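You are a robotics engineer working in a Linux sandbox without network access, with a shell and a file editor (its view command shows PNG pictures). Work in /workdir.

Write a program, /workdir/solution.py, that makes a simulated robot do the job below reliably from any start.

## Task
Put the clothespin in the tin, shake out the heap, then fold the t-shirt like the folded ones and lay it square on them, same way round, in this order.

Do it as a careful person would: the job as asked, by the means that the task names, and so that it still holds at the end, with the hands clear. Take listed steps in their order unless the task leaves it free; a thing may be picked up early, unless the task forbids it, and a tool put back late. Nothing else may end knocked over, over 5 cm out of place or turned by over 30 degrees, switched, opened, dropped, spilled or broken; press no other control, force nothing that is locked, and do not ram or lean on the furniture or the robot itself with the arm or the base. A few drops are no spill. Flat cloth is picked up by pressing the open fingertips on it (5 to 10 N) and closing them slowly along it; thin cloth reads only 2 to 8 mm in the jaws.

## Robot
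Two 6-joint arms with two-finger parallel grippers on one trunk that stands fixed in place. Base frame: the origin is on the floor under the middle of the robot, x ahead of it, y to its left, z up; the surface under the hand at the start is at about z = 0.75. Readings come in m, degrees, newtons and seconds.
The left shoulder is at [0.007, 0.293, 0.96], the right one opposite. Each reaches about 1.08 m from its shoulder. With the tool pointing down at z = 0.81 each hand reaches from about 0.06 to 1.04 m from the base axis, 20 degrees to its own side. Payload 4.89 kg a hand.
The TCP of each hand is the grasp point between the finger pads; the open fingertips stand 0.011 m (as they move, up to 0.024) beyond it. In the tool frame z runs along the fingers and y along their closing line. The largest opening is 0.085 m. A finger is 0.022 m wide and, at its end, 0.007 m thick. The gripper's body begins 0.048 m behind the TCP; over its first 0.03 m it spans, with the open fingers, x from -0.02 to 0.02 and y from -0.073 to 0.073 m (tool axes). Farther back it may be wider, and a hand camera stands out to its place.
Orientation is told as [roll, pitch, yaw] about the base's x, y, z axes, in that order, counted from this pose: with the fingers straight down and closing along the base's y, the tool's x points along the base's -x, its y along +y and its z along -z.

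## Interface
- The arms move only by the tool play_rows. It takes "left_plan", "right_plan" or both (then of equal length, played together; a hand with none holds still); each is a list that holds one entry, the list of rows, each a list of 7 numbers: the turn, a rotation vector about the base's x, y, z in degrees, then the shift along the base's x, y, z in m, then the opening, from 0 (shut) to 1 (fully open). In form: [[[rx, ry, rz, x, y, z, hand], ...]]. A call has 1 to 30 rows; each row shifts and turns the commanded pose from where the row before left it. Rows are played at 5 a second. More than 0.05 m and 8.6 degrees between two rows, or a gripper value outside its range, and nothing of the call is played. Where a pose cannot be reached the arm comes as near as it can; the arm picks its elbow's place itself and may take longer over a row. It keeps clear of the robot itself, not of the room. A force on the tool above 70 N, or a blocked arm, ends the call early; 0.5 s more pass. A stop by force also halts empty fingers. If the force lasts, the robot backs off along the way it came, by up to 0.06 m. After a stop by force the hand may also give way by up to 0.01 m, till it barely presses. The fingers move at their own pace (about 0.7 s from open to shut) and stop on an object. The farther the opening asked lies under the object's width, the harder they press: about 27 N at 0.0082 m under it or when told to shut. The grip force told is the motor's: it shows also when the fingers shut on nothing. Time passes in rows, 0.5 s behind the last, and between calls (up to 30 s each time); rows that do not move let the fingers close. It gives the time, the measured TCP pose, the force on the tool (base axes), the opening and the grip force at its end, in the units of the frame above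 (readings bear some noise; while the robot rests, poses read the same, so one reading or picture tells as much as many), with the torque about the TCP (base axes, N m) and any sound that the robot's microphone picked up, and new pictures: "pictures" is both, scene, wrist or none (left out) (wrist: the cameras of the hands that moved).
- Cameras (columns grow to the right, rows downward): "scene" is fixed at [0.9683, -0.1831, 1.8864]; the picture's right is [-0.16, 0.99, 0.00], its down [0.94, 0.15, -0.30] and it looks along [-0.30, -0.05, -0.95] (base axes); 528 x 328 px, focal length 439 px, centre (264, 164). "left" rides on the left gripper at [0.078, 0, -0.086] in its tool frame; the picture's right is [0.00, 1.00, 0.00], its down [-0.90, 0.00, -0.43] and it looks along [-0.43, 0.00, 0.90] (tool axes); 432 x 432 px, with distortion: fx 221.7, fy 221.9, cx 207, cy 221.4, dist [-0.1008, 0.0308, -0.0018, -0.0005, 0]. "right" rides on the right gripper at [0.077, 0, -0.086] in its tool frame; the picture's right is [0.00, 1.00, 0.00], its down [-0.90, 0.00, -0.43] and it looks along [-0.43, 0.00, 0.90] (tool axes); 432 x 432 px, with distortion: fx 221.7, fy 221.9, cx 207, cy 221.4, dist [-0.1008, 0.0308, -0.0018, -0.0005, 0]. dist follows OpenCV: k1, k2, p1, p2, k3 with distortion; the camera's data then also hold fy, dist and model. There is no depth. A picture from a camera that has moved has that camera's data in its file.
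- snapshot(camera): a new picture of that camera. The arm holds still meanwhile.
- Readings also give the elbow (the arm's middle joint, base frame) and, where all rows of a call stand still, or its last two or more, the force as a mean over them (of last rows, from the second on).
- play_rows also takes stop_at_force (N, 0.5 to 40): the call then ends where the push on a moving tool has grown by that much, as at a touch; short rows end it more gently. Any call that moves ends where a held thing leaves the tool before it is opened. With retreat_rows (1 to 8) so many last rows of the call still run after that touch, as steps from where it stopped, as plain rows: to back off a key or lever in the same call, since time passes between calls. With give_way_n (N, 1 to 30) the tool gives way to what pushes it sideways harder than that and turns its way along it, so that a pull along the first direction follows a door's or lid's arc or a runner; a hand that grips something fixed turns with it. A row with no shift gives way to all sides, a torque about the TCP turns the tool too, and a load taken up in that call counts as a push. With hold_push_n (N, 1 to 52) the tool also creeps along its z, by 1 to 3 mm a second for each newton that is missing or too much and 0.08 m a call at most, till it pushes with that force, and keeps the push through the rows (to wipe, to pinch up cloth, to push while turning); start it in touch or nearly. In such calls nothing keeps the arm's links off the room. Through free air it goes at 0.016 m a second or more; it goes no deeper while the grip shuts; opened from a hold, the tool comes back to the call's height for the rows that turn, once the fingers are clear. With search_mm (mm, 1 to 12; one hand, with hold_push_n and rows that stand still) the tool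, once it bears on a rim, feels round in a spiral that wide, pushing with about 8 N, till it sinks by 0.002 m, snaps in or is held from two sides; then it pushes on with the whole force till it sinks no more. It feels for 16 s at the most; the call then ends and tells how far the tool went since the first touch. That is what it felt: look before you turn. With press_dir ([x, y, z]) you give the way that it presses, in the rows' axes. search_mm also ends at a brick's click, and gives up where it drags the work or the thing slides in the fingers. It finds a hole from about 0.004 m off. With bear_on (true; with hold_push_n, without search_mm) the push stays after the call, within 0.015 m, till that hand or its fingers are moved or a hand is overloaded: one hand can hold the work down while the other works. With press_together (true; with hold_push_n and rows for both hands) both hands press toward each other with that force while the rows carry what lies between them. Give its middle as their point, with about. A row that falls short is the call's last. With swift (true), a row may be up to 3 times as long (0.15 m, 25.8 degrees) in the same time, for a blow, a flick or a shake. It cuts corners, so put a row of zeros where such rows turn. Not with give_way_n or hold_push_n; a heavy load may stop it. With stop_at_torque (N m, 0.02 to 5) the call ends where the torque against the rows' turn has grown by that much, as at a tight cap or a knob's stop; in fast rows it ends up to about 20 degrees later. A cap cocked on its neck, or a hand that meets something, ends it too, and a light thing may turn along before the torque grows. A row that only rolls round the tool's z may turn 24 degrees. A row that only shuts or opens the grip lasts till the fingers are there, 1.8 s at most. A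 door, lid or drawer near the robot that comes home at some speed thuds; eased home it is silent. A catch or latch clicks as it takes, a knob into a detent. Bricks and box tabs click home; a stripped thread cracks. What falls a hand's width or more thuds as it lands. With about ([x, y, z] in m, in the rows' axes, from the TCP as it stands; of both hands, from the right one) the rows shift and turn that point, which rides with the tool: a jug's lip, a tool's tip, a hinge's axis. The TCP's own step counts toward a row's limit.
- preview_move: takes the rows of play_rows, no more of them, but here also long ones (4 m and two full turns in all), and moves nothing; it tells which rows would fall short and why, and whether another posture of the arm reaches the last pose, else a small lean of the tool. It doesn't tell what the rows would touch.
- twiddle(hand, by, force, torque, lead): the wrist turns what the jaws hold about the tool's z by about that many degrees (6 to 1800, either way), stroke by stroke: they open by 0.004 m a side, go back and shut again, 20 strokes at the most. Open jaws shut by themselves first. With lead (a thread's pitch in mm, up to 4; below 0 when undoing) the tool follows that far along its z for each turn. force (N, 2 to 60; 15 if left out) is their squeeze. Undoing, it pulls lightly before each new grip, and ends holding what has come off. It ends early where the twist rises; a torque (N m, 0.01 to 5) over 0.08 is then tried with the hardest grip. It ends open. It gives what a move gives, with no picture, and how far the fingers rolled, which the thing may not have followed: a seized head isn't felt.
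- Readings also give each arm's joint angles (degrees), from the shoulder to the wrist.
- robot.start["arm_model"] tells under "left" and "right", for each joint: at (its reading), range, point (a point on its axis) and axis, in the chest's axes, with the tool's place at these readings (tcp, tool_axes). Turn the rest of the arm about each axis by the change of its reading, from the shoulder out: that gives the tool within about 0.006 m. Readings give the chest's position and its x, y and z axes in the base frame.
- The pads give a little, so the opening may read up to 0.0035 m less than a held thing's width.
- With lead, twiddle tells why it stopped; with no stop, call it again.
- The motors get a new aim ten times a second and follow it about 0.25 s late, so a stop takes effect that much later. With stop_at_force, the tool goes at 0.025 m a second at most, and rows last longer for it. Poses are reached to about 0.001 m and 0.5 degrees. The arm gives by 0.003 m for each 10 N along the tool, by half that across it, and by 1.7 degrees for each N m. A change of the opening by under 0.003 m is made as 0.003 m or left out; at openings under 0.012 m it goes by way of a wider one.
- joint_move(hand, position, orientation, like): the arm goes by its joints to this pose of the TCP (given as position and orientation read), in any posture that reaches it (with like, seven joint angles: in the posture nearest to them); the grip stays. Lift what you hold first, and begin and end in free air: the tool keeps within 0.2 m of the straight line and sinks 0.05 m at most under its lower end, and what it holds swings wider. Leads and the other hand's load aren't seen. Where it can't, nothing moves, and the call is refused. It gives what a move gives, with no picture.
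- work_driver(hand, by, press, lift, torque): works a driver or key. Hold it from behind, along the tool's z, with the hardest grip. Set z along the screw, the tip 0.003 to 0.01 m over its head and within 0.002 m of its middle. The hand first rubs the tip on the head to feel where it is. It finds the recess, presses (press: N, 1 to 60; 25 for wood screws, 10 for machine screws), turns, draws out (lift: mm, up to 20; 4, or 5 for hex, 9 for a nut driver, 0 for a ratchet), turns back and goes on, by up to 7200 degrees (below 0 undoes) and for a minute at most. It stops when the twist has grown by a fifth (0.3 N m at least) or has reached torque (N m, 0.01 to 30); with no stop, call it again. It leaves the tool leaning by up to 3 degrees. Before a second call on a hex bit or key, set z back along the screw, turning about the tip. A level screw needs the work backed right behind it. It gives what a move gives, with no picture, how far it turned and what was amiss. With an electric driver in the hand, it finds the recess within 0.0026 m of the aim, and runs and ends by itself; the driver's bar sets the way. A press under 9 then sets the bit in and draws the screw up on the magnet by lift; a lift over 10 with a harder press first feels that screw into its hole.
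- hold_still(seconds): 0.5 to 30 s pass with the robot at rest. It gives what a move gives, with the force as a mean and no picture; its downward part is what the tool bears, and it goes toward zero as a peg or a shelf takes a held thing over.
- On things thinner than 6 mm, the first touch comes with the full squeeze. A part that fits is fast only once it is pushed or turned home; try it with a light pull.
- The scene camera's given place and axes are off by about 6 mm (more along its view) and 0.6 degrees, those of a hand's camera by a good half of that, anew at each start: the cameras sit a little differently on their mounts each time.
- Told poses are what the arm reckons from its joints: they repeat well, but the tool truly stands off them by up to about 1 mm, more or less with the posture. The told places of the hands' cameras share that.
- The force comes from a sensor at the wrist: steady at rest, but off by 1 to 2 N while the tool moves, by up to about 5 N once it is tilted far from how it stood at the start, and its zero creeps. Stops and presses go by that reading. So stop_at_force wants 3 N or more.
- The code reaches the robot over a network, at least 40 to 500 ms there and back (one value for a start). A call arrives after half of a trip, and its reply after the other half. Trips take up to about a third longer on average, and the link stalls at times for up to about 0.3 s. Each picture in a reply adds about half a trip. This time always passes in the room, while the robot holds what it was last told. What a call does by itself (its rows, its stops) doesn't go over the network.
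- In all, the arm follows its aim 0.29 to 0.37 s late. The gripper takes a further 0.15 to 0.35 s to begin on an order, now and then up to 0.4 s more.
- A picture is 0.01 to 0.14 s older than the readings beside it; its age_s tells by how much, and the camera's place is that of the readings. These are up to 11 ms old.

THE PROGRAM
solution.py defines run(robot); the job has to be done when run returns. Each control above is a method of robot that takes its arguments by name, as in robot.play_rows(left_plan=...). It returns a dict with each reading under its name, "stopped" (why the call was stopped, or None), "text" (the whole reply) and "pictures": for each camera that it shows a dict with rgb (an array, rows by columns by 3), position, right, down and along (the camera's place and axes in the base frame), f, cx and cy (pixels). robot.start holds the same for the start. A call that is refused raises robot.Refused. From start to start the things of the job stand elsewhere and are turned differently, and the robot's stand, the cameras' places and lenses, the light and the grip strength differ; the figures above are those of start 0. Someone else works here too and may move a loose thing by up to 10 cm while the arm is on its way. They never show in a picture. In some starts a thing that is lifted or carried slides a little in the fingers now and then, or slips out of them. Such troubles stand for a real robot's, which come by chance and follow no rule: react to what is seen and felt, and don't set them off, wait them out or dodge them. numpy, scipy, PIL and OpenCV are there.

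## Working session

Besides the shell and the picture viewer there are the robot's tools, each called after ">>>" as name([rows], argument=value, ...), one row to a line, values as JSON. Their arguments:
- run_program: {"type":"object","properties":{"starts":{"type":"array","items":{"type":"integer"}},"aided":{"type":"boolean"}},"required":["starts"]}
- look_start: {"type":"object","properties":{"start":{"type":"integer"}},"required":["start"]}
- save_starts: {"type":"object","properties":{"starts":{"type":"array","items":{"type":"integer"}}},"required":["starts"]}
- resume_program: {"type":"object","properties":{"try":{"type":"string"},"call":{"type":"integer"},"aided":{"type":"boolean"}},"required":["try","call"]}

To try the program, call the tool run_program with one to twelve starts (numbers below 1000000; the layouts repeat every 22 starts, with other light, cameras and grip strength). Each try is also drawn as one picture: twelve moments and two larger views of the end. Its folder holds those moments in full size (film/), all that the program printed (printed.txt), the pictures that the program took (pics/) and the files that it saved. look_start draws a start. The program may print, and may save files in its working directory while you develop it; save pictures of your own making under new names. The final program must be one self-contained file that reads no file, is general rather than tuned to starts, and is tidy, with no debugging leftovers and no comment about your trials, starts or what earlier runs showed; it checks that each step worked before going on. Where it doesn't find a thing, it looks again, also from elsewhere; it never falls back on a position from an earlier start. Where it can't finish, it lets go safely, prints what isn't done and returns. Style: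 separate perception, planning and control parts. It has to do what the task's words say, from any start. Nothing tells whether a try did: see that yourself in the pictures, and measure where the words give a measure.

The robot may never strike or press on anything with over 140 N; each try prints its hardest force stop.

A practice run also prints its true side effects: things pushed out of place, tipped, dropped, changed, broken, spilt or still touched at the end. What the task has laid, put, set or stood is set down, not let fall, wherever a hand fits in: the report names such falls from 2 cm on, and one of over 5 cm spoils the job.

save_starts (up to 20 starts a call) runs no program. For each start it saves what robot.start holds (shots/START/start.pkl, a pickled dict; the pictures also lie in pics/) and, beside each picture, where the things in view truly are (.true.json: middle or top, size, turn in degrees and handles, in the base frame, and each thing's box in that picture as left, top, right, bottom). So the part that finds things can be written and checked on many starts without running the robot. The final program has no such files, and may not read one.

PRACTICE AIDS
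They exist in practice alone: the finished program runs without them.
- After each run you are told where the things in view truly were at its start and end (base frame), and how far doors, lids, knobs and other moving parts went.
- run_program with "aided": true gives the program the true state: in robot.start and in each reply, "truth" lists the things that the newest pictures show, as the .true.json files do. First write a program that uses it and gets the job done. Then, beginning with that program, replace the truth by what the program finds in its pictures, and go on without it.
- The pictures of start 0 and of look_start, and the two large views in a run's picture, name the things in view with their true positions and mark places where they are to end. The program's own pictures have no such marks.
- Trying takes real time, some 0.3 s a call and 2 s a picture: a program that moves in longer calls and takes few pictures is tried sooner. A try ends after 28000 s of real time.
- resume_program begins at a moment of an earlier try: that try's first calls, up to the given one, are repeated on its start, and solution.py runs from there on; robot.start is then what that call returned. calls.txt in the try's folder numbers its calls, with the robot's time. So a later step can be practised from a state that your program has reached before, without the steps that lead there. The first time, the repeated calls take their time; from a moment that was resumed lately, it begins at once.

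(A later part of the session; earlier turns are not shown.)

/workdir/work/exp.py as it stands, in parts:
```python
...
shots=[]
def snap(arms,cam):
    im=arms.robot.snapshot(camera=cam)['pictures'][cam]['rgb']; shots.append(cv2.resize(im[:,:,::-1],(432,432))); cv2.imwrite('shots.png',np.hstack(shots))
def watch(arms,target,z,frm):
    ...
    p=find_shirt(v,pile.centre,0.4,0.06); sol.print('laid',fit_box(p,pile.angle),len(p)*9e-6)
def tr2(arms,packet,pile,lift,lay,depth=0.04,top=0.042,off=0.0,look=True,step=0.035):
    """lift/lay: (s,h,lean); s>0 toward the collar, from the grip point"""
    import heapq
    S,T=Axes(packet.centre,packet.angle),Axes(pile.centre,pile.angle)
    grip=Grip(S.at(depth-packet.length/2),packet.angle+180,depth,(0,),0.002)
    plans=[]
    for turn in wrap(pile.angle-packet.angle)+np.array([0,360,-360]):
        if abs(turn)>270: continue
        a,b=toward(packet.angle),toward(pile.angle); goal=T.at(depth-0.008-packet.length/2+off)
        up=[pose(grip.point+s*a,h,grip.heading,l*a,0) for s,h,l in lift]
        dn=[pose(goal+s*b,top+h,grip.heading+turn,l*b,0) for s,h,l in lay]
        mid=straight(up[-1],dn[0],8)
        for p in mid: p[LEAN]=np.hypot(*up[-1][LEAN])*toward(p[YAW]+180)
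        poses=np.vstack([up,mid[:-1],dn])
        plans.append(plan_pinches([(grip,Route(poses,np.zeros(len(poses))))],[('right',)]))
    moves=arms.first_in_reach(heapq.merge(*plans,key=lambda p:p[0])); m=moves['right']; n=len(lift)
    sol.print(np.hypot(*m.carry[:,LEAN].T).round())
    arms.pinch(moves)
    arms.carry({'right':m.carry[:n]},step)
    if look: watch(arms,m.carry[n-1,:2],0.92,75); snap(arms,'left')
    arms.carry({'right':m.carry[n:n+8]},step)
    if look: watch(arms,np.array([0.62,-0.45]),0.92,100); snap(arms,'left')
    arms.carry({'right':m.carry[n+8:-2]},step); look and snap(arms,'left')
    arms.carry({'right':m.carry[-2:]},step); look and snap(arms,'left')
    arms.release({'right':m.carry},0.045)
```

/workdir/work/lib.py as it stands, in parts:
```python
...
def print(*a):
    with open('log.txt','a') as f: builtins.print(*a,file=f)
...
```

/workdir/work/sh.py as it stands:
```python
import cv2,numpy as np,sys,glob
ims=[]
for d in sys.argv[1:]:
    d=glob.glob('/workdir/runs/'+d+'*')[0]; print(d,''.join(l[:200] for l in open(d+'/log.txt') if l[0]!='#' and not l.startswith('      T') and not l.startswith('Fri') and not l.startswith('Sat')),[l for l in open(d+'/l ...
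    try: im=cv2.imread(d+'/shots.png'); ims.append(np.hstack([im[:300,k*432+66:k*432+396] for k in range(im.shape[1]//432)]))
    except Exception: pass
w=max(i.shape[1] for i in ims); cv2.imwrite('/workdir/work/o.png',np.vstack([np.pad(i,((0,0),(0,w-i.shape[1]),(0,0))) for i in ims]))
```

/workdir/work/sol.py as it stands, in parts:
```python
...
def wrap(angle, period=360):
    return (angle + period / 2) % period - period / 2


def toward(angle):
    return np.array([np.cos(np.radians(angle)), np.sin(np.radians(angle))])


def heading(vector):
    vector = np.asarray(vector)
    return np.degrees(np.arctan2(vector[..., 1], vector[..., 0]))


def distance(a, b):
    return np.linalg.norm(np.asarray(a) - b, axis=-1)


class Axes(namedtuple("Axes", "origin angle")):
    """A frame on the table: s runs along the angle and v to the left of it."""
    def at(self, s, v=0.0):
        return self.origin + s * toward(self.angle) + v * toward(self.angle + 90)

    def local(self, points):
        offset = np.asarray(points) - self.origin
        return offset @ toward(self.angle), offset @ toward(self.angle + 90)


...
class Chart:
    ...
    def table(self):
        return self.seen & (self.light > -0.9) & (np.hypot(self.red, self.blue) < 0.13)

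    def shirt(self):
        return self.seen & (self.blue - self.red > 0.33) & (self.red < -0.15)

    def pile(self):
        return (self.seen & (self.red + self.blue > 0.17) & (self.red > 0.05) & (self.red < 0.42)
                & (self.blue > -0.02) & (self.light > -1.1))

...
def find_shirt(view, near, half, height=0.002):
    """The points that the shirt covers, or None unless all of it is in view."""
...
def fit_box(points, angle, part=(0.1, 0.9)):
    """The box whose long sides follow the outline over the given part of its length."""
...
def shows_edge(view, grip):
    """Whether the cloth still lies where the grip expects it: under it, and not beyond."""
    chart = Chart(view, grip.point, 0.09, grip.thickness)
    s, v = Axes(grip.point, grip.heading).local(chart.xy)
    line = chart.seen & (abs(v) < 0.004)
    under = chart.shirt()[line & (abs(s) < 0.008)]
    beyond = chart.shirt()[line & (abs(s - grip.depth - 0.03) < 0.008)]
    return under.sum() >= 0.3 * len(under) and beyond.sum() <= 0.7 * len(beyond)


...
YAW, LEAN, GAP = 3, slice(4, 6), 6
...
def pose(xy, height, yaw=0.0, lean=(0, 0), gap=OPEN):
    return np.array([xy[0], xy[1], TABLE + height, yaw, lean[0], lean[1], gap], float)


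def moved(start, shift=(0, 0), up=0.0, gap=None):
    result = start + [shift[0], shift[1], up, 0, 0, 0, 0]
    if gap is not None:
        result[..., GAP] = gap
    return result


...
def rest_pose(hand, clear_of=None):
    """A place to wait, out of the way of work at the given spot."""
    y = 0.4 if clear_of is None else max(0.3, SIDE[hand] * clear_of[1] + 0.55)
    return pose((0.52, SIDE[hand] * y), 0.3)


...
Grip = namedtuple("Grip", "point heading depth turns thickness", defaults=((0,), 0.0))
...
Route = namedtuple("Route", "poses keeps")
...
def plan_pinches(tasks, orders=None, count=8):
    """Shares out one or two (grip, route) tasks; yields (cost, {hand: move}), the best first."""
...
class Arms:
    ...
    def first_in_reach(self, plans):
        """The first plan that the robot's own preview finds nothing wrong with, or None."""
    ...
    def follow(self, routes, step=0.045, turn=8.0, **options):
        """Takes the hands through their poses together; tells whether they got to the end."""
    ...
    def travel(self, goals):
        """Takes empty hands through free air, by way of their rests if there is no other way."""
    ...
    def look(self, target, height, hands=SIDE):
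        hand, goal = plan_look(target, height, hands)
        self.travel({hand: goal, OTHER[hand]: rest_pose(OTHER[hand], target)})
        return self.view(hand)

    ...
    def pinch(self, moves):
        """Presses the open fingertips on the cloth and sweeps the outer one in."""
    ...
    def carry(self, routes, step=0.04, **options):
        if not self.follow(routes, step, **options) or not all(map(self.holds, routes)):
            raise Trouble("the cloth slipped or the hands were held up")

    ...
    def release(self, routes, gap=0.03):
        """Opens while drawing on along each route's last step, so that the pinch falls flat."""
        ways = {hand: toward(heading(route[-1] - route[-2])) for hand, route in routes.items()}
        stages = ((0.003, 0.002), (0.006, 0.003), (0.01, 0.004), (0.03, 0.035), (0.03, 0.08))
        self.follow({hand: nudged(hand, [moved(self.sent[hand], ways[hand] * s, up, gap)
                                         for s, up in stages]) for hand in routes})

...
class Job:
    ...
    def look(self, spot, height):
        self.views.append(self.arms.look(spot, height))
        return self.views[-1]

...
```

View /workdir/work/o.png

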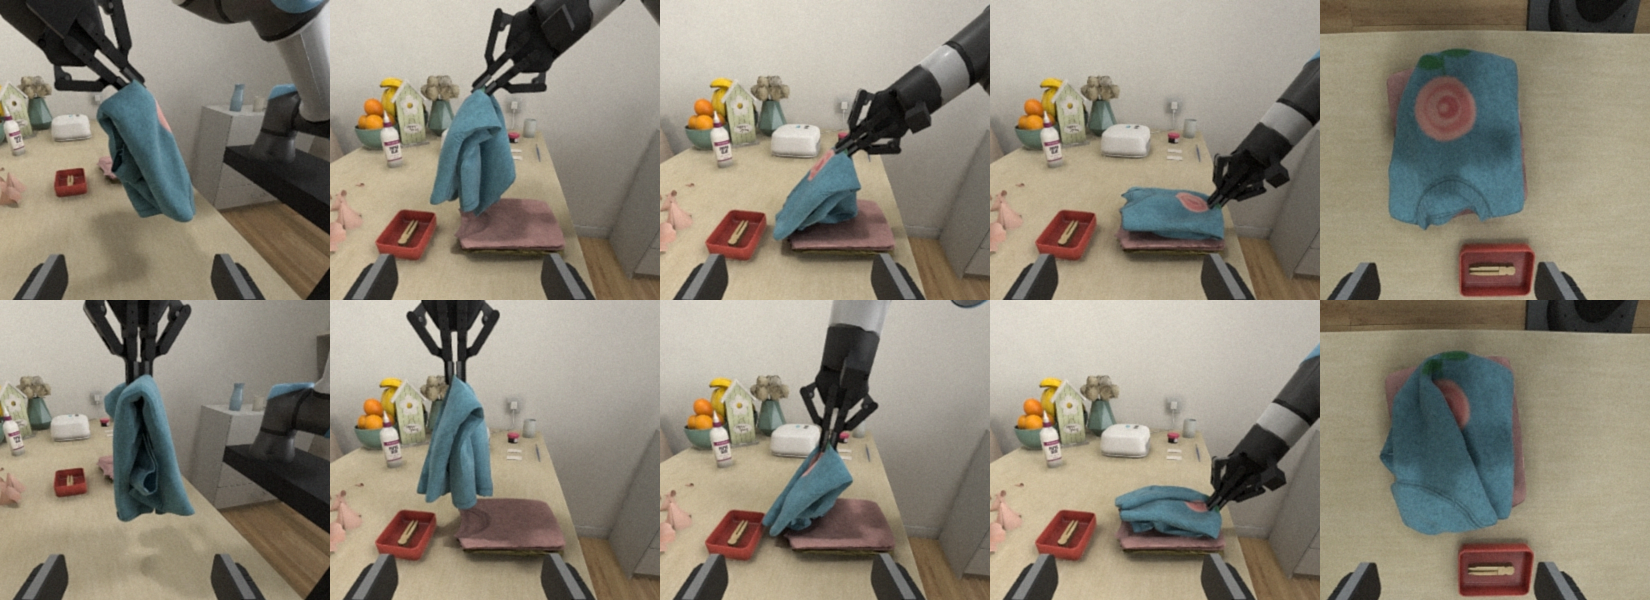

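```bash
cd /workdir/work; python3 - <<'E'
s=open('exp.py').read()
s=s.replace("dn=[pose(goal+s*b,top+h,grip.heading+turn,l*b,0) for s,h,l in lay]","dn=[pose(goal+s*b+sum(v)*toward(pile.angle+90),top+h,grip.heading+turn,l*b,0) for s,h,l,*v in lay]")
s=s.replace("look=True,step=0.035):","look=True,step=0.035,cut=-2):").replace("m.carry[n+8:-2]","m.carry[n+8:cut]").replace("m.carry[-2:]},step); look","m.carry[cut:]},step); look")
s=s.replace("    if look: watch(arms,m.carry[n-1,:2],0.92,75); snap(arms,'left')\n","")
open('exp.py','w').write(s)
E
cat > queue.txt <<'E'
tr2(arms,packet,pile,[(-0.01,0.04,20),(-0.02,0.1,40),(-0.02,0.2,35),(-0.02,0.28,22)],[(0.19,0.23,22),(0.19,0.175,22),(0.13,0.16,15),(0.1,0.1,5),(0.06,0.055,5),(0.025,0.03,15),(0,0.02,30)],off=-0.012,cut=-3)
tr2(arms,packet,pile,[(-0.01,0.04,20),(-0.02,0.1,40),(-0.02,0.2,50),(-0.02,0.28,50)],[(0.16,0.23,50),(0.16,0.18,50),(0.1,0.135,50),(0.085,0.115,45,0.02),(0.07,0.095,40,-0.02),(0.055,0.08,35,0.02),(0.04,0.065,30,-0.02),(0.025,0.05,30,0.015),(0.01,0.035,30,-0.01),(0,0.025,30)],off=-0.012,cut=-4)
tr2(arms,packet,pile,[(-0.01,0.04,15),(-0.02,0.1,30),(-0.02,0.2,30),(-0.02,0.26,30)],[(0.15,0.21,30),(0.15,0.16,30),(0.1,0.13,30),(0.05,0.07,30),(0,0.03,30)],off=-0.022,depth=0.068)
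E
```

```text
(no output)
```

>>> resume_program(try="014_start118", call=93)

```text
start 118: the program ran to its end; ended at 207 s after 16 calls; force stops 0; side effects: none; picture: runs/021_start118/film.png
truly, at the start (base frame, m): clothespin middle [0.524, -0.11, 0.758], turned 43.0 degrees; peg tin top [0.754, -0.453, 0.754], turned -90.0 degrees; blue t-shirt middle [0.508, 0.245, 0.782], its own corners (two of the hem, then the upper outer ends) [[0.511, 0.166, 0.751], [0.504, 0.238, 0.751], [0.607, 0.293, 0.751], [0.43, 0.191, 0.751]], the middle of its top edge [0.532, 0.328, 0.755], 21% lying open; tin middle [0.754, -0.453, 0.767], turned -90.0 degrees; folded t-shirt middle [0.552, -0.513, 0.781], turned -83.0 degrees; folded t-shirt middle [0.554, -0.517, 0.76], turned -85.0 degrees; sponge middle [0.72, 0.35, 0.766]; wide three-petal cone middle [0.932, -0.404, 0.768], its own corners [[0.897, -0.37, 0.766], [0.904, -0.443, 0.759], [0.923, -0.443, 0.78], [0.958, -0.398, 0.753]], 49% lying open; pencil middle [0.8, 0.26, 0.754], turned -2.0 degrees; narrow three-petal cone middle [0.929, -0.486, 0.777], its own corners [[0.903, -0.457, 0.752], [0.917, -0.524, 0.752], [0.954, -0.514, 0.752], [0.959, -0.459, 0.751]], 67% lying open; rose stem middle [0.83, 0.205, 0.752], turned 2.0 degrees; rose stem middle [0.83, 0.17, 0.752], turned 0.0 degrees; paper offcut middle [0.851, 0.333, 0.75], its own corners [[0.831, 0.34, 0.75], [0.847, 0.303, 0.75], [0.85, 0.302, 0.75], [0.87, 0.358, 0.75]], 100% lying open
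truly, at the end (base frame, m): clothespin middle [0.756, -0.458, 0.762], turned 90.0 degrees; peg tin top [0.754, -0.453, 0.754], turned -90.0 degrees; blue t-shirt middle [0.555, -0.518, 0.814], its own corners (two of the hem, then the upper outer ends) [[0.636, -0.485, 0.813], [0.6, -0.476, 0.793], [0.59, -0.564, 0.796], [0.57, -0.482, 0.823]], the middle of its top edge [0.646, -0.538, 0.802], 21% lying open; folded t-shirt middle [0.552, -0.513, 0.781], turned -83.0 degrees; folded t-shirt middle [0.554, -0.517, 0.76], turned -85.0 degrees; tin middle [0.754, -0.453, 0.767], turned -90.0 degrees; sponge middle [0.72, 0.35, 0.766]; narrow three-petal cone middle [0.929, -0.486, 0.777], its own corners [[0.903, -0.457, 0.752], [0.917, -0.524, 0.752], [0.954, -0.514, 0.752], [0.959, -0.459, 0.751]], 67% lying open; wide three-petal cone middle [0.932, -0.404, 0.768], its own corners [[0.897, -0.37, 0.766], [0.904, -0.443, 0.759], [0.923, -0.443, 0.78], [0.958, -0.398, 0.753]], 49% lying open; pencil middle [0.8, 0.26, 0.754], turned -2.0 degrees
```

>>> resume_program(try="014_start118", call=93)

```text
start 118: the program ran to its end; ended at 211 s after 17 calls; force stops 0; side effects: none; picture: runs/022_start118/film.png
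truly, at the start (base frame, m): clothespin middle [0.524, -0.11, 0.758], turned 43.0 degrees; peg tin top [0.754, -0.453, 0.754], turned -90.0 degrees; blue t-shirt middle [0.508, 0.245, 0.782], its own corners (two of the hem, then the upper outer ends) [[0.511, 0.166, 0.751], [0.504, 0.238, 0.751], [0.607, 0.293, 0.751], [0.43, 0.191, 0.751]], the middle of its top edge [0.532, 0.328, 0.755], 21% lying open; tin middle [0.754, -0.453, 0.767], turned -90.0 degrees; folded t-shirt middle [0.552, -0.513, 0.781], turned -83.0 degrees; folded t-shirt middle [0.554, -0.517, 0.76], turned -85.0 degrees; sponge middle [0.72, 0.35, 0.766]; wide three-petal cone middle [0.932, -0.404, 0.768], its own corners [[0.897, -0.37, 0.766], [0.904, -0.443, 0.759], [0.923, -0.443, 0.78], [0.958, -0.398, 0.753]], 49% lying open; pencil middle [0.8, 0.26, 0.754], turned -2.0 degrees; narrow three-petal cone middle [0.929, -0.486, 0.777], its own corners [[0.903, -0.457, 0.752], [0.917, -0.524, 0.752], [0.954, -0.514, 0.752], [0.959, -0.459, 0.751]], 67% lying open; rose stem middle [0.83, 0.205, 0.752], turned 2.0 degrees; rose stem middle [0.83, 0.17, 0.752], turned 0.0 degrees; paper offcut middle [0.851, 0.333, 0.75], its own corners [[0.831, 0.34, 0.75], [0.847, 0.303, 0.75], [0.85, 0.302, 0.75], [0.87, 0.358, 0.75]], 100% lying open
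truly, at the end (base frame, m): clothespin middle [0.756, -0.458, 0.762], turned 90.0 degrees; peg tin top [0.754, -0.453, 0.754], turned -90.0 degrees; blue t-shirt middle [0.55, -0.515, 0.812], its own corners (two of the hem, then the upper outer ends) [[0.625, -0.49, 0.807], [0.602, -0.473, 0.793], [0.59, -0.55, 0.793], [0.566, -0.476, 0.813]], the middle of its top edge [0.643, -0.525, 0.811], 23% lying open; folded t-shirt middle [0.552, -0.513, 0.781], turned -83.0 degrees; folded t-shirt middle [0.554, -0.517, 0.76], turned -85.0 degrees; tin middle [0.754, -0.453, 0.767], turned -90.0 degrees; sponge middle [0.72, 0.35, 0.766]; narrow three-petal cone middle [0.929, -0.486, 0.777], its own corners [[0.903, -0.457, 0.752], [0.917, -0.524, 0.752], [0.954, -0.514, 0.752], [0.959, -0.459, 0.751]], 67% lying open; wide three-petal cone middle [0.932, -0.404, 0.768], its own corners [[0.897, -0.37, 0.766], [0.904, -0.443, 0.759], [0.923, -0.443, 0.78], [0.958, -0.398, 0.753]], 49% lying open; pencil middle [0.8, 0.26, 0.754], turned -2.0 degrees
```

>>> resume_program(try="014_start118", call=93)

```text
start 118: the program ran to its end; ended at 179 s after 3 calls; force stops 0; side effects: none; picture: runs/023_start118/film.png
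truly, at the start (base frame, m): clothespin middle [0.524, -0.11, 0.758], turned 43.0 degrees; peg tin top [0.754, -0.453, 0.754], turned -90.0 degrees; blue t-shirt middle [0.508, 0.245, 0.782], its own corners (two of the hem, then the upper outer ends) [[0.511, 0.166, 0.751], [0.504, 0.238, 0.751], [0.607, 0.293, 0.751], [0.43, 0.191, 0.751]], the middle of its top edge [0.532, 0.328, 0.755], 21% lying open; tin middle [0.754, -0.453, 0.767], turned -90.0 degrees; folded t-shirt middle [0.552, -0.513, 0.781], turned -83.0 degrees; folded t-shirt middle [0.554, -0.517, 0.76], turned -85.0 degrees; sponge middle [0.72, 0.35, 0.766]; wide three-petal cone middle [0.932, -0.404, 0.768], its own corners [[0.897, -0.37, 0.766], [0.904, -0.443, 0.759], [0.923, -0.443, 0.78], [0.958, -0.398, 0.753]], 49% lying open; pencil middle [0.8, 0.26, 0.754], turned -2.0 degrees; narrow three-petal cone middle [0.929, -0.486, 0.777], its own corners [[0.903, -0.457, 0.752], [0.917, -0.524, 0.752], [0.954, -0.514, 0.752], [0.959, -0.459, 0.751]], 67% lying open; rose stem middle [0.83, 0.205, 0.752], turned 2.0 degrees; rose stem middle [0.83, 0.17, 0.752], turned 0.0 degrees; paper offcut middle [0.851, 0.333, 0.75], its own corners [[0.831, 0.34, 0.75], [0.847, 0.303, 0.75], [0.85, 0.302, 0.75], [0.87, 0.358, 0.75]], 100% lying open
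truly, at the end (base frame, m): clothespin middle [0.756, -0.458, 0.762], turned 90.0 degrees; peg tin top [0.754, -0.453, 0.754], turned -90.0 degrees; blue t-shirt middle [0.535, -0.133, 0.765], its own corners (two of the hem, then the upper outer ends) [[0.441, -0.18, 0.76], [0.441, -0.104, 0.766], [0.56, -0.049, 0.771], [0.511, -0.176, 0.764]], the middle of its top edge [0.426, -0.128, 0.752], 27% lying open; tin middle [0.754, -0.453, 0.767], turned -90.0 degrees; sponge middle [0.72, 0.35, 0.766]; paper square middle [0.92, 0.06, 0.751], its own corners [[0.867, 0.106, 0.75], [0.874, 0.007, 0.751], [0.973, 0.013, 0.75], [0.966, 0.113, 0.751]], 100% lying open; folded t-shirt middle [0.552, -0.513, 0.781], turned -83.0 degrees; rose stem middle [0.83, 0.17, 0.752], turned 0.0 degrees; folded t-shirt middle [0.554, -0.517, 0.76], turned -85.0 degrees; pencil middle [0.8, 0.26, 0.754], turned -2.0 degrees; rose stem middle [0.83, 0.205, 0.752], turned 2.0 degrees; wide three-petal cone middle [0.932, -0.404, 0.768], its own corners [[0.897, -0.37, 0.766], [0.904, -0.443, 0.759], [0.923, -0.443, 0.78], [0.958, -0.398, 0.753]], 49% lying open
```

```bash
cd /workdir/work; python3 sh.py 021 022 023 | cut -c1-160
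```

```text
/workdir/runs/021_start118   * variant tr2(arms,packet,pile,[(-0.01,0.04,20),(-0.02,0.1,40),(-0.02,0.2,35),(-0.02,0.28,22)],[(0.19,0.23,22),(0.19,0.175,22),(0.1
  * laid Box(centre=array([ 0.56 , -0.519]), angle=np.float64(-2.1636147498633163), length=np.float64(0.22684819508560505), width=np.float64(0.15005119919075688
END Fri Dec 25 17:47:32 2026 wall 145
 []
/workdir/runs/022_start118   * variant tr2(arms,packet,pile,[(-0.01,0.04,20),(-0.02,0.1,40),(-0.02,0.2,50),(-0.02,0.28,50)],[(0.16,0.23,50),(0.16,0.18,50),(0.1,
  * laid Box(centre=array([ 0.55 , -0.515]), angle=np.float64(-3.1477267454674633), length=np.float64(0.2154639290500292), width=np.float64(0.16526909444350935)
END Fri Dec 25 17:51:06 2026 wall 169
 []
/workdir/runs/023_start118   * variant tr2(arms,packet,pile,[(-0.01,0.04,15),(-0.02,0.1,30),(-0.02,0.2,30),(-0.02,0.26,30)],[(0.15,0.21,30),(0.15,0.16,30),(0.1,
  * [15. 30. 30. 30. 30. 30. 30. 30. 30. 30. 30. 30. 30. 30. 30. 30.]
Traceback (most recent call last):
  File "/workdir/work/harness.py", line 38, in launch
    try: fn(p)
         ~~^^^
  File "/workdir/work/exp.py", line 50, in run
    eval(line)
    ~~~~^^^^^^
  File "<string>", line 1, in <module>
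  File "/workdir/work/exp.py", line 70, in tr2
    arms.pinch(moves)
    ~~~~~~~~~~^^^^^^^
  File "/workdir/work/sol.py", line 832, in pinch
    raise Trouble("the cloth is no longer where it was")
sol.Trouble: the cloth is no longer where it was

END Fri Dec 25 17:51:58 2026 wall 5
 [][ WARN:0@0.060] global loadsave.cpp:275 findDecoder imread_('/workdir/runs/023_start118/shots.png'): can't open/read file: check file path/integrity
```

View /workdir/work/o.png

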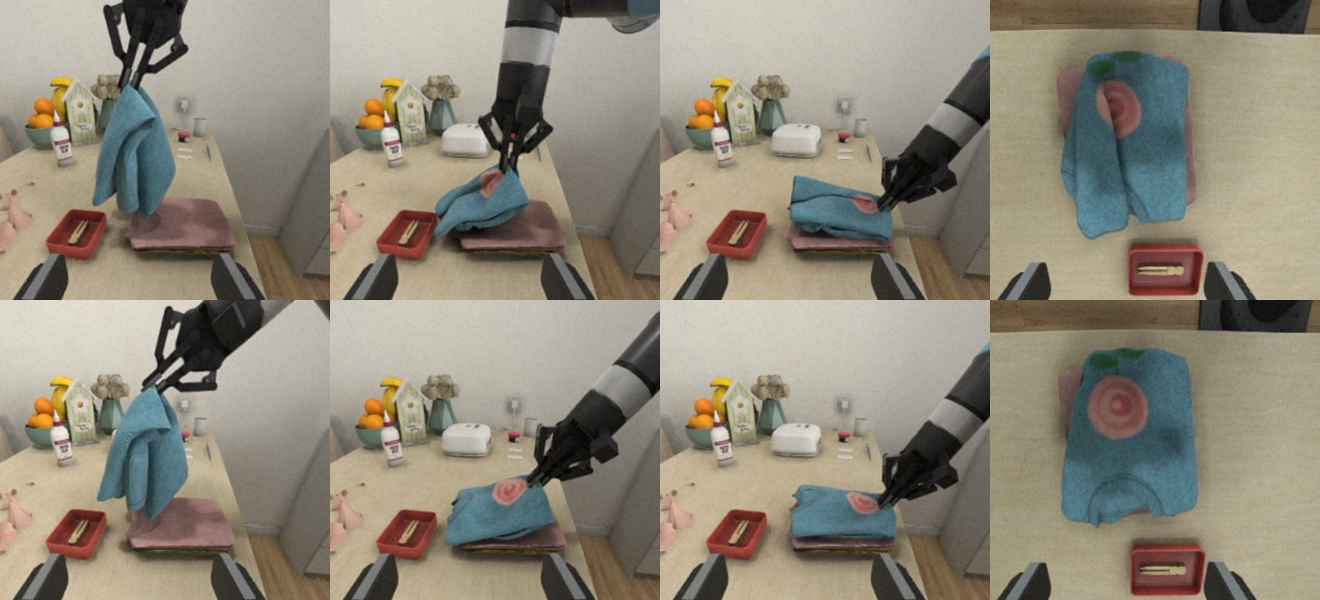

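```bash
cd /workdir/work; python3 - <<'E'
s=open('sol.py').read()
s=s.replace("under = chart.shirt()[line & (abs(s) < 0.008)]","under = ~chart.table()[line & (abs(s) < 0.008)]")
open('sol.py','w').write(s)
E
cat >> exp.py <<'E'
def top(arms,at):
    v=arms.look(at,0.36,['right']); shots.append(v.picture['rgb'][:,:,::-1]); cv2.imwrite('shots.png',np.hstack(shots))
    p=find_shirt(v,at,0.4,0.015); return p
def twist(arms,packet,force=10,by=-180,gap=0.08):
    y0=packet.angle-90
    p=pose(packet.centre,0.0,y0,gap=gap)
    arms.travel({'right':moved(p,up=0.06),'left':rest_pose('left')})
    arms.follow({'right':[moved(p,up=0.02)]}); arms.follow({'right':[moved(p,up=-0.01)]},stop_at_force=force)
    q=arms.sent['right'].copy(); q[YAW]+=by
    arms.follow({'right':[q]},turn=8); arms.follow({'right':[moved(q,up=0.08)]})
    b=fit_box(top(arms,packet.centre),packet.angle+by); sol.print('twisted',b); return b
def drag(arms,packet,pile,h=0.085,lean=30,depth=0.035,along=0.0,step=0.035):
    S=Axes(packet.centre,packet.angle); sg=1 if toward(packet.angle+90)[1]<0 else -1
    grip=Grip(S.at(along,sg*(packet.width/2-depth)),packet.angle+sg*90,depth,(0,),0.002)
    T=Axes(pile.centre,pile.angle); goal=T.at(along*np.sign(toward(packet.angle)[0]),-(packet.width/2-depth+0.008)); yaw=grip.heading+wrap(pile.angle-90-grip.heading)
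    b=toward(pile.angle+90)
    poses=[pose(grip.point+0.01*toward(grip.heading),0.04,grip.heading,-lean/2*toward(grip.heading),0)]+[pose(goal+s*b,z,yaw,lean*b,0) for s,z in((0.24,h),(0.15,h),(0.1,h),(0.04,0.042+0.035),(0,0.042+0.022))]
    moves=arms.first_in_reach(plan_pinches([(grip,Route(np.array(poses),np.zeros(6)))],[('right',)])); m=moves['right']
    arms.pinch(moves)
    for a,c in((0,2),(2,3),(3,4),(4,6)):
        arms.carry({'right':m.carry[a:c]},step)
        if a==0: watch(arms,np.array([0.52,-0.3]),0.84,40)
        snap(arms,'left')
    arms.release({'right':m.carry},0.045)
E
cat > queue.txt <<'E'
drag(arms,packet,pile)
twist(arms,packet)
E
```

```text
(no output)
```

>>> resume_program(try="014_start118", call=93)

```text
start 118: the program ran to its end; ended at 201 s after 17 calls; force stops 0; side effects: none; picture: runs/024_start118/film.png
truly, at the start (base frame, m): clothespin middle [0.524, -0.11, 0.758], turned 43.0 degrees; peg tin top [0.754, -0.453, 0.754], turned -90.0 degrees; blue t-shirt middle [0.508, 0.245, 0.782], its own corners (two of the hem, then the upper outer ends) [[0.511, 0.166, 0.751], [0.504, 0.238, 0.751], [0.607, 0.293, 0.751], [0.43, 0.191, 0.751]], the middle of its top edge [0.532, 0.328, 0.755], 21% lying open; tin middle [0.754, -0.453, 0.767], turned -90.0 degrees; folded t-shirt middle [0.552, -0.513, 0.781], turned -83.0 degrees; folded t-shirt middle [0.554, -0.517, 0.76], turned -85.0 degrees; sponge middle [0.72, 0.35, 0.766]; wide three-petal cone middle [0.932, -0.404, 0.768], its own corners [[0.897, -0.37, 0.766], [0.904, -0.443, 0.759], [0.923, -0.443, 0.78], [0.958, -0.398, 0.753]], 49% lying open; pencil middle [0.8, 0.26, 0.754], turned -2.0 degrees; narrow three-petal cone middle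 [0.929, -0.486, 0.777], its own corners [[0.903, -0.457, 0.752], [0.917, -0.524, 0.752], [0.954, -0.514, 0.752], [0.959, -0.459, 0.751]], 67% lying open; rose stem middle [0.83, 0.205, 0.752], turned 2.0 degrees; rose stem middle [0.83, 0.17, 0.752], turned 0.0 degrees; paper offcut middle [0.851, 0.333, 0.75], its own corners [[0.831, 0.34, 0.75], [0.847, 0.303, 0.75], [0.85, 0.302, 0.75], [0.87, 0.358, 0.75]], 100% lying open
truly, at the end (base frame, m): clothespin middle [0.756, -0.458, 0.762], turned 90.0 degrees; peg tin top [0.754, -0.453, 0.754], turned -90.0 degrees; blue t-shirt middle [0.555, -0.495, 0.804], its own corners (two of the hem, then the upper outer ends) [[0.499, -0.529, 0.798], [0.458, -0.471, 0.805], [0.572, -0.406, 0.781], [0.538, -0.54, 0.808]], the middle of its top edge [0.451, -0.513, 0.799], 25% lying open; folded t-shirt middle [0.555, -0.535, 0.781], turned -85.0 degrees; folded t-shirt middle [0.555, -0.528, 0.76], turned -86.0 degrees; tin middle [0.754, -0.453, 0.767], turned -90.0 degrees; sponge middle [0.72, 0.35, 0.766]; narrow three-petal cone middle [0.929, -0.486, 0.777], its own corners [[0.903, -0.457, 0.752], [0.917, -0.524, 0.752], [0.954, -0.514, 0.752], [0.959, -0.459, 0.751]], 67% lying open; wide three-petal cone middle [0.932, -0.404, 0.768], its own corners [[0.897, -0.37, 0.766], [0.904, -0.443, 0.759], [0.923, -0.443, 0.78], [0.958, -0.398, 0.753]], 49% lying open; pencil middle [0.8, 0.26, 0.754], turned -2.0 degrees
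```

>>> resume_program(try="014_start118", call=93)

```text
start 118: the program ran to its end; ended at 196 s after 9 calls; force stops 0; side effects: none; picture: runs/025_start118/film.png
truly, at the start (base frame, m): clothespin middle [0.524, -0.11, 0.758], turned 43.0 degrees; peg tin top [0.754, -0.453, 0.754], turned -90.0 degrees; blue t-shirt middle [0.508, 0.245, 0.782], its own corners (two of the hem, then the upper outer ends) [[0.511, 0.166, 0.751], [0.504, 0.238, 0.751], [0.607, 0.293, 0.751], [0.43, 0.191, 0.751]], the middle of its top edge [0.532, 0.328, 0.755], 21% lying open; tin middle [0.754, -0.453, 0.767], turned -90.0 degrees; folded t-shirt middle [0.552, -0.513, 0.781], turned -83.0 degrees; folded t-shirt middle [0.554, -0.517, 0.76], turned -85.0 degrees; sponge middle [0.72, 0.35, 0.766]; wide three-petal cone middle [0.932, -0.404, 0.768], its own corners [[0.897, -0.37, 0.766], [0.904, -0.443, 0.759], [0.923, -0.443, 0.78], [0.958, -0.398, 0.753]], 49% lying open; pencil middle [0.8, 0.26, 0.754], turned -2.0 degrees; narrow three-petal cone middle [0.929, -0.486, 0.777], its own corners [[0.903, -0.457, 0.752], [0.917, -0.524, 0.752], [0.954, -0.514, 0.752], [0.959, -0.459, 0.751]], 67% lying open; rose stem middle [0.83, 0.205, 0.752], turned 2.0 degrees; rose stem middle [0.83, 0.17, 0.752], turned 0.0 degrees; paper offcut middle [0.851, 0.333, 0.75], its own corners [[0.831, 0.34, 0.75], [0.847, 0.303, 0.75], [0.85, 0.302, 0.75], [0.87, 0.358, 0.75]], 100% lying open
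truly, at the end (base frame, m): clothespin middle [0.756, -0.458, 0.762], turned 90.0 degrees; peg tin top [0.754, -0.453, 0.754], turned -90.0 degrees; blue t-shirt middle [0.526, -0.142, 0.764], its own corners (two of the hem, then the upper outer ends) [[0.606, -0.073, 0.76], [0.626, -0.148, 0.768], [0.521, -0.23, 0.771], [0.537, -0.093, 0.765]], the middle of its top edge [0.635, -0.125, 0.752], 28% lying open; folded t-shirt middle [0.552, -0.513, 0.781], turned -83.0 degrees; folded t-shirt middle [0.554, -0.517, 0.76], turned -85.0 degrees; tin middle [0.754, -0.453, 0.767], turned -90.0 degrees; sponge middle [0.72, 0.35, 0.766]; narrow three-petal cone middle [0.929, -0.486, 0.777], its own corners [[0.903, -0.457, 0.752], [0.917, -0.524, 0.752], [0.954, -0.514, 0.752], [0.959, -0.459, 0.751]], 67% lying open; wide three-petal cone middle [0.932, -0.404, 0.768], its own corners [[0.897, -0.37, 0.766], [0.904, -0.443, 0.759], [0.923, -0.443, 0.78], [0.958, -0.398, 0.753]], 49% lying open; pencil middle [0.8, 0.26, 0.754], turned -2.0 degrees
```

```bash
cd /workdir/work; python3 sh.py 024 025 | cut -c1-160; grep '^#' ../runs/025*/log.txt | cut -c1-150
```

```text
/workdir/runs/024_start118   * variant drag(arms,packet,pile)
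  * laid Box(centre=array([ 0.554, -0.506]), angle=np.float64(9.782696394258242), length=np.float64(0.19874010092953404), width=np.float64(0.1773495409363393)) 
END Fri Dec 25 17:55:59 2026 wall 126
 []
/workdir/runs/025_start118   * variant twist(arms,packet)
      > stopped in row 1 (right hand): the force on the tool changed by as much as was asked; the commanded pose now lies on the row's line, as far along as the
  * twisted Box(centre=array([ 0.534, -0.138]), angle=np.float64(16.016423512130604), length=np.float64(0.21613361623647753), width=np.float64(0.185176676790492
Traceback (most recent call last):
  File "/workdir/work/harness.py", line 38, in launch
    try: fn(p)
         ~~^^^
  File "/workdir/work/exp.py", line 52, in run
    p=find_shirt(v,pile.centre,0.4,0.06); sol.print('laid',fit_box(p,pile.angle),len(p)*9e-6)
                                                           ~~~~~~~^^^^^^^^^^^^^^
  File "/workdir/work/sol.py", line 221, in fit_box
    axes = Axes(points.mean(0), angle)
                ^^^^^^^^^^^
AttributeError: 'NoneType' object has no attribute 'mean'

END Fri Dec 25 17:57:57 2026 wall 74
 []
#1 178.4 w3 n9 travel<twist<<module> L [0.52, 0.399, 1.06] [0, 0, 0] F[-0.6, -0.1, -0.5] o0.0853 R [0.529, -0.142, 0.822] [0, 0, 93] F[0.1, -0.3, 0.7]
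#2 180.6 w8 n1 twist<<module><run R [0.53, -0.14, 0.782] [0, 0, 93] F[0.3, -0.3, 0.5] o0.0792 
#3 182.5 w11 n1 twist<<module><run R [0.531, -0.14, 0.77] [0, 0, 93] F[-0.5, -0.2, 3.6] o0.0799 STOP stopped in row 1 (right hand): the force on the t
#4 188.0 w37 n23 twist<<module><run R [0.531, -0.14, 0.77] [0, 0, -87] F[0.4, -1.3, 3.6] o0.0796 
#5 189.4 w9 n2 twist<<module><run R [0.53, -0.14, 0.848] [0, 0, -87] F[0.1, -0.2, -0.3] o0.0792 
#6 192.8 w3 n9 travel<look<top L [0.52, 0.41, 1.06] [0, 0, 0] F[-0.8, -0.4, -0.1] o0.0853 R [0.597, -0.14, 1.015] [0, 7, 0] F[0.3, -0.3, -0.4] o0.0853
#7 snapshot {'camera': 'right'} view<look<top<twist
#8 195.8 w2 n4 travel<look<run L [0.519, 0.301, 1.06] [0, 0, 0] F[-1.0, -0.5, -0.4] o0.0853 R [0.618, -0.512, 1.016] [0, 7, 0] F[0.1, 0.0, 0.0] o0.085
#9 snapshot {'camera': 'right'} view<look<run<launch
```

View /workdir/work/o.png

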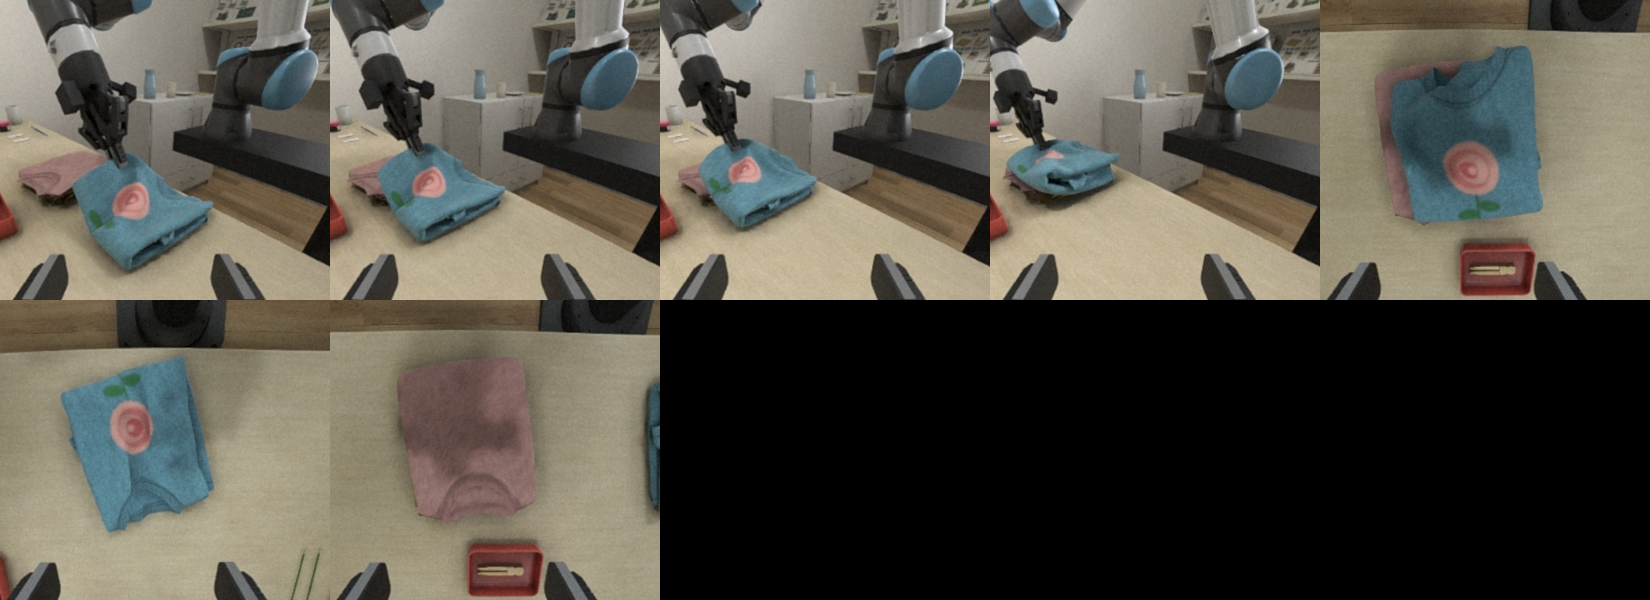

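```bash
cd /workdir/work; cat >> exp.py <<'E'
def uturn(arms,packet,pile,h=0.095,lean=10,depth=0.04,ell=0.13,low=0.03,second=90,step=0.03,tw=False):
    S=Axes(packet.centre,packet.angle); T=Axes(pile.centre,pile.angle); a=packet.length/2-depth
    grip=Grip(S.at(-a),packet.angle+180,depth,(0,),0.002); a+=0.008
    h0=wrap(grip.heading); grip=grip._replace(heading=h0)
    def P(axle,hd,z,l=lean): return pose(axle+ell*toward(hd),z,hd,-l*toward(hd),0)
    A0=S.at(ell-a); hend=pile.angle-180; hmid=pile.angle-90
    A1=T.at(ell-a) if second else T.at(0,ell-a)
    hd=heading(A1-A0); hd=hmid+wrap(hd-hmid)
    poses=[P(A0,x,low) for x in np.linspace(h0,hd,5)]
    way=toward(hd); edge=distance(A0,A1)
    d=(T.local(A0+ell*way)[1]-0.09)     # room before the pile
    poses+=[P(A0+way*max(0,d-0.09),hd,h),P(A0+way*(d+0.03),hd,h),P(A0+way*(d+0.1),hd,0.042+low+0.01),P(A1,hd,0.042+low)]
    n=len(poses)
    if second: poses+=[P(A1,x,0.042+low) for x in np.linspace(hd,hend,5)[1:]]
    poses.append(moved(poses[-1],0.006*toward(poses[-1][YAW]),0.02-low)); poses[-1][LEAN]=-30*toward(poses[-1][YAW])
    moves=arms.first_in_reach(plan_pinches([(grip,Route(np.array(poses),np.zeros(len(poses))))],[('right',)])); m=moves['right']
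    arms.pinch(moves)
    arms.carry({'right':m.carry[:6]},step); watch(arms,np.array([0.55,-0.38]),0.83,30); snap(arms,'left')
    arms.carry({'right':m.carry[6:7]},step); snap(arms,'left')
    arms.carry({'right':m.carry[7:n]},step); snap(arms,'left')
    arms.carry({'right':m.carry[n:]},step)
    arms.release({'right':m.carry},0.045)
    if tw:
        v=arms.look(pile.centre,0.36,['right']); shots.append(v.picture['rgb'][:,:,::-1])
        b=fit_box(find_shirt(v,pile.centre,0.4,0.06),pile.angle+90); sol.print('across',b)
        p=pose(b.centre,0.042,b.angle+90,gap=0.08); p[YAW]=wrap(p[YAW],180)
        arms.travel({'right':moved(p,up=0.06)})
        arms.follow({'right':[moved(p,up=0.02)]}); arms.follow({'right':[moved(p,up=-0.01)]},stop_at_force=10)
        q=arms.sent['right'].copy(); q[YAW]+=1.05*wrap(pile.angle-b.angle); q[:2]=pile.centre
        arms.follow({'right':[q]}); arms.follow({'right':[moved(q,up=0.08)]})
E
cat > queue.txt <<'E'
uturn(arms,packet,pile)
uturn(arms,packet,pile,second=0,tw=True)
E
```

```text
(no output)
```

>>> resume_program(try="014_start118", call=93)

```text
start 118: the program ran to its end; ended at 207 s after 16 calls; force stops 0; side effects: none; picture: runs/026_start118/film.png
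truly, at the start (base frame, m): clothespin middle [0.524, -0.11, 0.758], turned 43.0 degrees; peg tin top [0.754, -0.453, 0.754], turned -90.0 degrees; blue t-shirt middle [0.508, 0.245, 0.782], its own corners (two of the hem, then the upper outer ends) [[0.511, 0.166, 0.751], [0.504, 0.238, 0.751], [0.607, 0.293, 0.751], [0.43, 0.191, 0.751]], the middle of its top edge [0.532, 0.328, 0.755], 21% lying open; tin middle [0.754, -0.453, 0.767], turned -90.0 degrees; folded t-shirt middle [0.552, -0.513, 0.781], turned -83.0 degrees; folded t-shirt middle [0.554, -0.517, 0.76], turned -85.0 degrees; sponge middle [0.72, 0.35, 0.766]; wide three-petal cone middle [0.932, -0.404, 0.768], its own corners [[0.897, -0.37, 0.766], [0.904, -0.443, 0.759], [0.923, -0.443, 0.78], [0.958, -0.398, 0.753]], 49% lying open; pencil middle [0.8, 0.26, 0.754], turned -2.0 degrees; narrow three-petal cone middle [0.929, -0.486, 0.777], its own corners [[0.903, -0.457, 0.752], [0.917, -0.524, 0.752], [0.954, -0.514, 0.752], [0.959, -0.459, 0.751]], 67% lying open; rose stem middle [0.83, 0.205, 0.752], turned 2.0 degrees; rose stem middle [0.83, 0.17, 0.752], turned 0.0 degrees; paper offcut middle [0.851, 0.333, 0.75], its own corners [[0.831, 0.34, 0.75], [0.847, 0.303, 0.75], [0.85, 0.302, 0.75], [0.87, 0.358, 0.75]], 100% lying open
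truly, at the end (base frame, m): clothespin middle [0.756, -0.458, 0.762], turned 90.0 degrees; peg tin top [0.754, -0.453, 0.754], turned -90.0 degrees; blue t-shirt middle [0.511, -0.547, 0.808], its own corners (two of the hem, then the upper outer ends) [[0.587, -0.5, 0.801], [0.615, -0.561, 0.803], [0.498, -0.627, 0.788], [0.524, -0.521, 0.803]], the middle of its top edge [0.621, -0.538, 0.809], 23% lying open; folded t-shirt middle [0.539, -0.509, 0.781], turned -107.0 degrees; folded t-shirt middle [0.542, -0.522, 0.76], turned -96.0 degrees; tin middle [0.754, -0.453, 0.767], turned -90.0 degrees; sponge middle [0.72, 0.35, 0.766]; narrow three-petal cone middle [0.929, -0.486, 0.777], its own corners [[0.903, -0.457, 0.752], [0.917, -0.524, 0.752], [0.954, -0.514, 0.752], [0.959, -0.459, 0.751]], 67% lying open; wide three-petal cone middle [0.932, -0.404, 0.768], its own corners [[0.897, -0.37, 0.766], [0.904, -0.443, 0.759], [0.923, -0.443, 0.78], [0.958, -0.398, 0.753]], 49% lying open; pencil middle [0.8, 0.26, 0.754], turned -2.0 degrees
```

>>> resume_program(try="014_start118", call=93)

```text
start 118: the program ran to its end; ended at 216 s after 23 calls; force stops 0; side effects: none; picture: runs/027_start118/film.png
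truly, at the start (base frame, m): clothespin middle [0.524, -0.11, 0.758], turned 43.0 degrees; peg tin top [0.754, -0.453, 0.754], turned -90.0 degrees; blue t-shirt middle [0.508, 0.245, 0.782], its own corners (two of the hem, then the upper outer ends) [[0.511, 0.166, 0.751], [0.504, 0.238, 0.751], [0.607, 0.293, 0.751], [0.43, 0.191, 0.751]], the middle of its top edge [0.532, 0.328, 0.755], 21% lying open; tin middle [0.754, -0.453, 0.767], turned -90.0 degrees; folded t-shirt middle [0.552, -0.513, 0.781], turned -83.0 degrees; folded t-shirt middle [0.554, -0.517, 0.76], turned -85.0 degrees; sponge middle [0.72, 0.35, 0.766]; wide three-petal cone middle [0.932, -0.404, 0.768], its own corners [[0.897, -0.37, 0.766], [0.904, -0.443, 0.759], [0.923, -0.443, 0.78], [0.958, -0.398, 0.753]], 49% lying open; pencil middle [0.8, 0.26, 0.754], turned -2.0 degrees; narrow three-petal cone middle [0.929, -0.486, 0.777], its own corners [[0.903, -0.457, 0.752], [0.917, -0.524, 0.752], [0.954, -0.514, 0.752], [0.959, -0.459, 0.751]], 67% lying open; rose stem middle [0.83, 0.205, 0.752], turned 2.0 degrees; rose stem middle [0.83, 0.17, 0.752], turned 0.0 degrees; paper offcut middle [0.851, 0.333, 0.75], its own corners [[0.831, 0.34, 0.75], [0.847, 0.303, 0.75], [0.85, 0.302, 0.75], [0.87, 0.358, 0.75]], 100% lying open
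truly, at the end (base frame, m): clothespin middle [0.756, -0.458, 0.762], turned 90.0 degrees; peg tin top [0.754, -0.453, 0.754], turned -90.0 degrees; blue t-shirt middle [0.551, -0.516, 0.805], its own corners (two of the hem, then the upper outer ends) [[0.597, -0.419, 0.801], [0.638, -0.487, 0.805], [0.583, -0.603, 0.81], [0.542, -0.463, 0.804]], the middle of its top edge [0.635, -0.473, 0.798], 26% lying open; folded t-shirt middle [0.552, -0.514, 0.781], turned -83.0 degrees; folded t-shirt middle [0.554, -0.517, 0.76], turned -85.0 degrees; tin middle [0.754, -0.453, 0.767], turned -90.0 degrees; sponge middle [0.72, 0.35, 0.766]; narrow three-petal cone middle [0.929, -0.486, 0.777], its own corners [[0.903, -0.457, 0.752], [0.917, -0.524, 0.752], [0.954, -0.514, 0.752], [0.959, -0.459, 0.751]], 67% lying open; wide three-petal cone middle [0.932, -0.404, 0.768], its own corners [[0.897, -0.37, 0.766], [0.904, -0.443, 0.759], [0.923, -0.443, 0.78], [0.958, -0.398, 0.753]], 49% lying open; pencil middle [0.8, 0.26, 0.754], turned -2.0 degrees
```

```bash
cd /workdir/work; python3 sh.py 026 027 | cut -c1-160
```

```text
/workdir/runs/026_start118   * variant uturn(arms,packet,pile)
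  * laid Box(centre=array([ 0.521, -0.547]), angle=np.float64(3.5839193258831283), length=np.float64(0.21117058746467482), width=np.float64(0.16138342295837776)
END Fri Dec 25 18:02:49 2026 wall 174
 []
/workdir/runs/027_start118   * variant uturn(arms,packet,pile,second=0,tw=True)
  * across Box(centre=array([ 0.563, -0.517]), angle=np.float64(104.25877522648086), length=np.float64(0.21234939286817198), width=np.float64(0.1801780607042681
      > stopped in row 1 (right hand): the force on the tool changed by as much as was asked; the commanded pose now lies on the row's line, as far along as the
  * laid Box(centre=array([ 0.559, -0.511]), angle=np.float64(14.176327193381105), length=np.float64(0.23161935019300017), width=np.float64(0.18393119501753413)
END Fri Dec 25 18:07:02 2026 wall 209
 []
```

View /workdir/work/o.png

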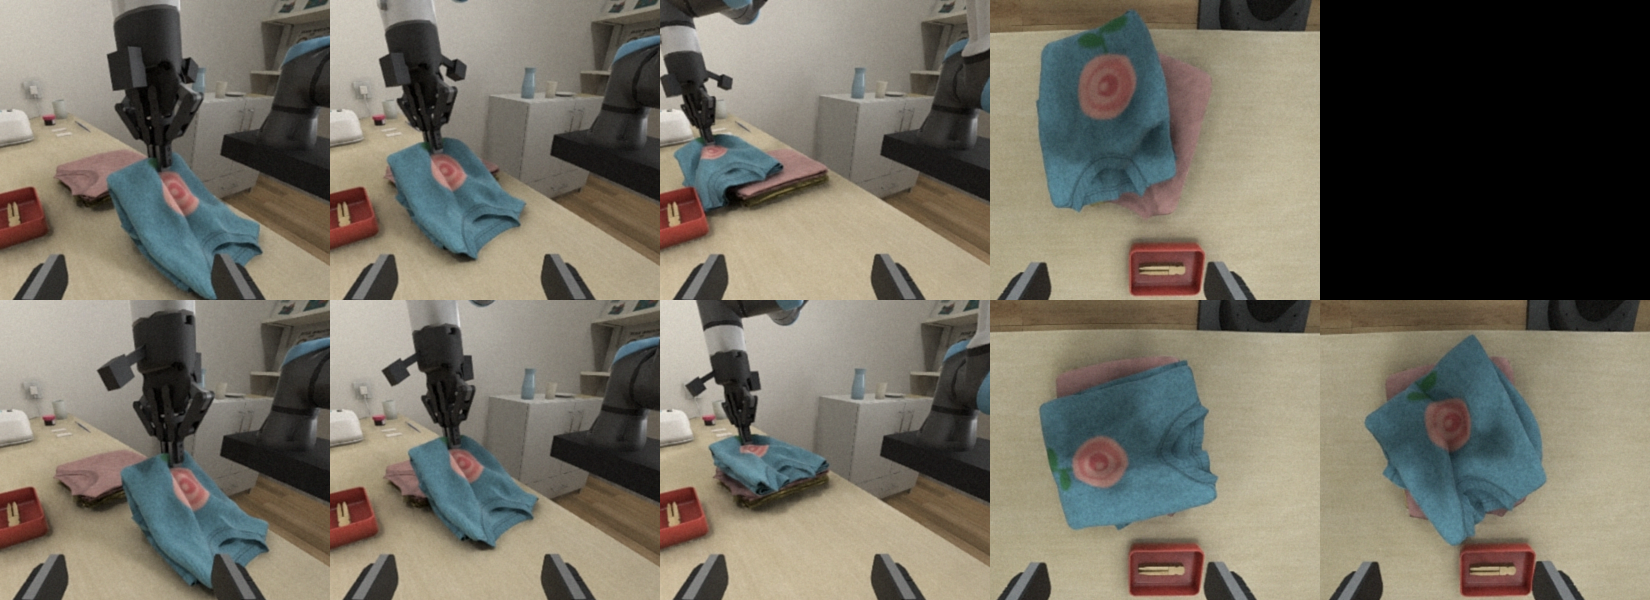

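```bash
cd /workdir/work; cat > queue.txt <<'E'
drag(arms,packet,pile,h=0.105,lean=-10,depth=0.042,along=0.012)
tr2(arms,packet,pile._replace(angle=187.5),[(-0.0,0.04,5),(0.02,0.1,8),(0.07,0.18,8),(0.1,0.26,8)],[(0.16,0.22,8),(0.16,0.185,8),(0.12,0.14,8),(0.04,0.065,10),(0,0.02,25)],off=-0.012)
E
```

```text
(no output)
```

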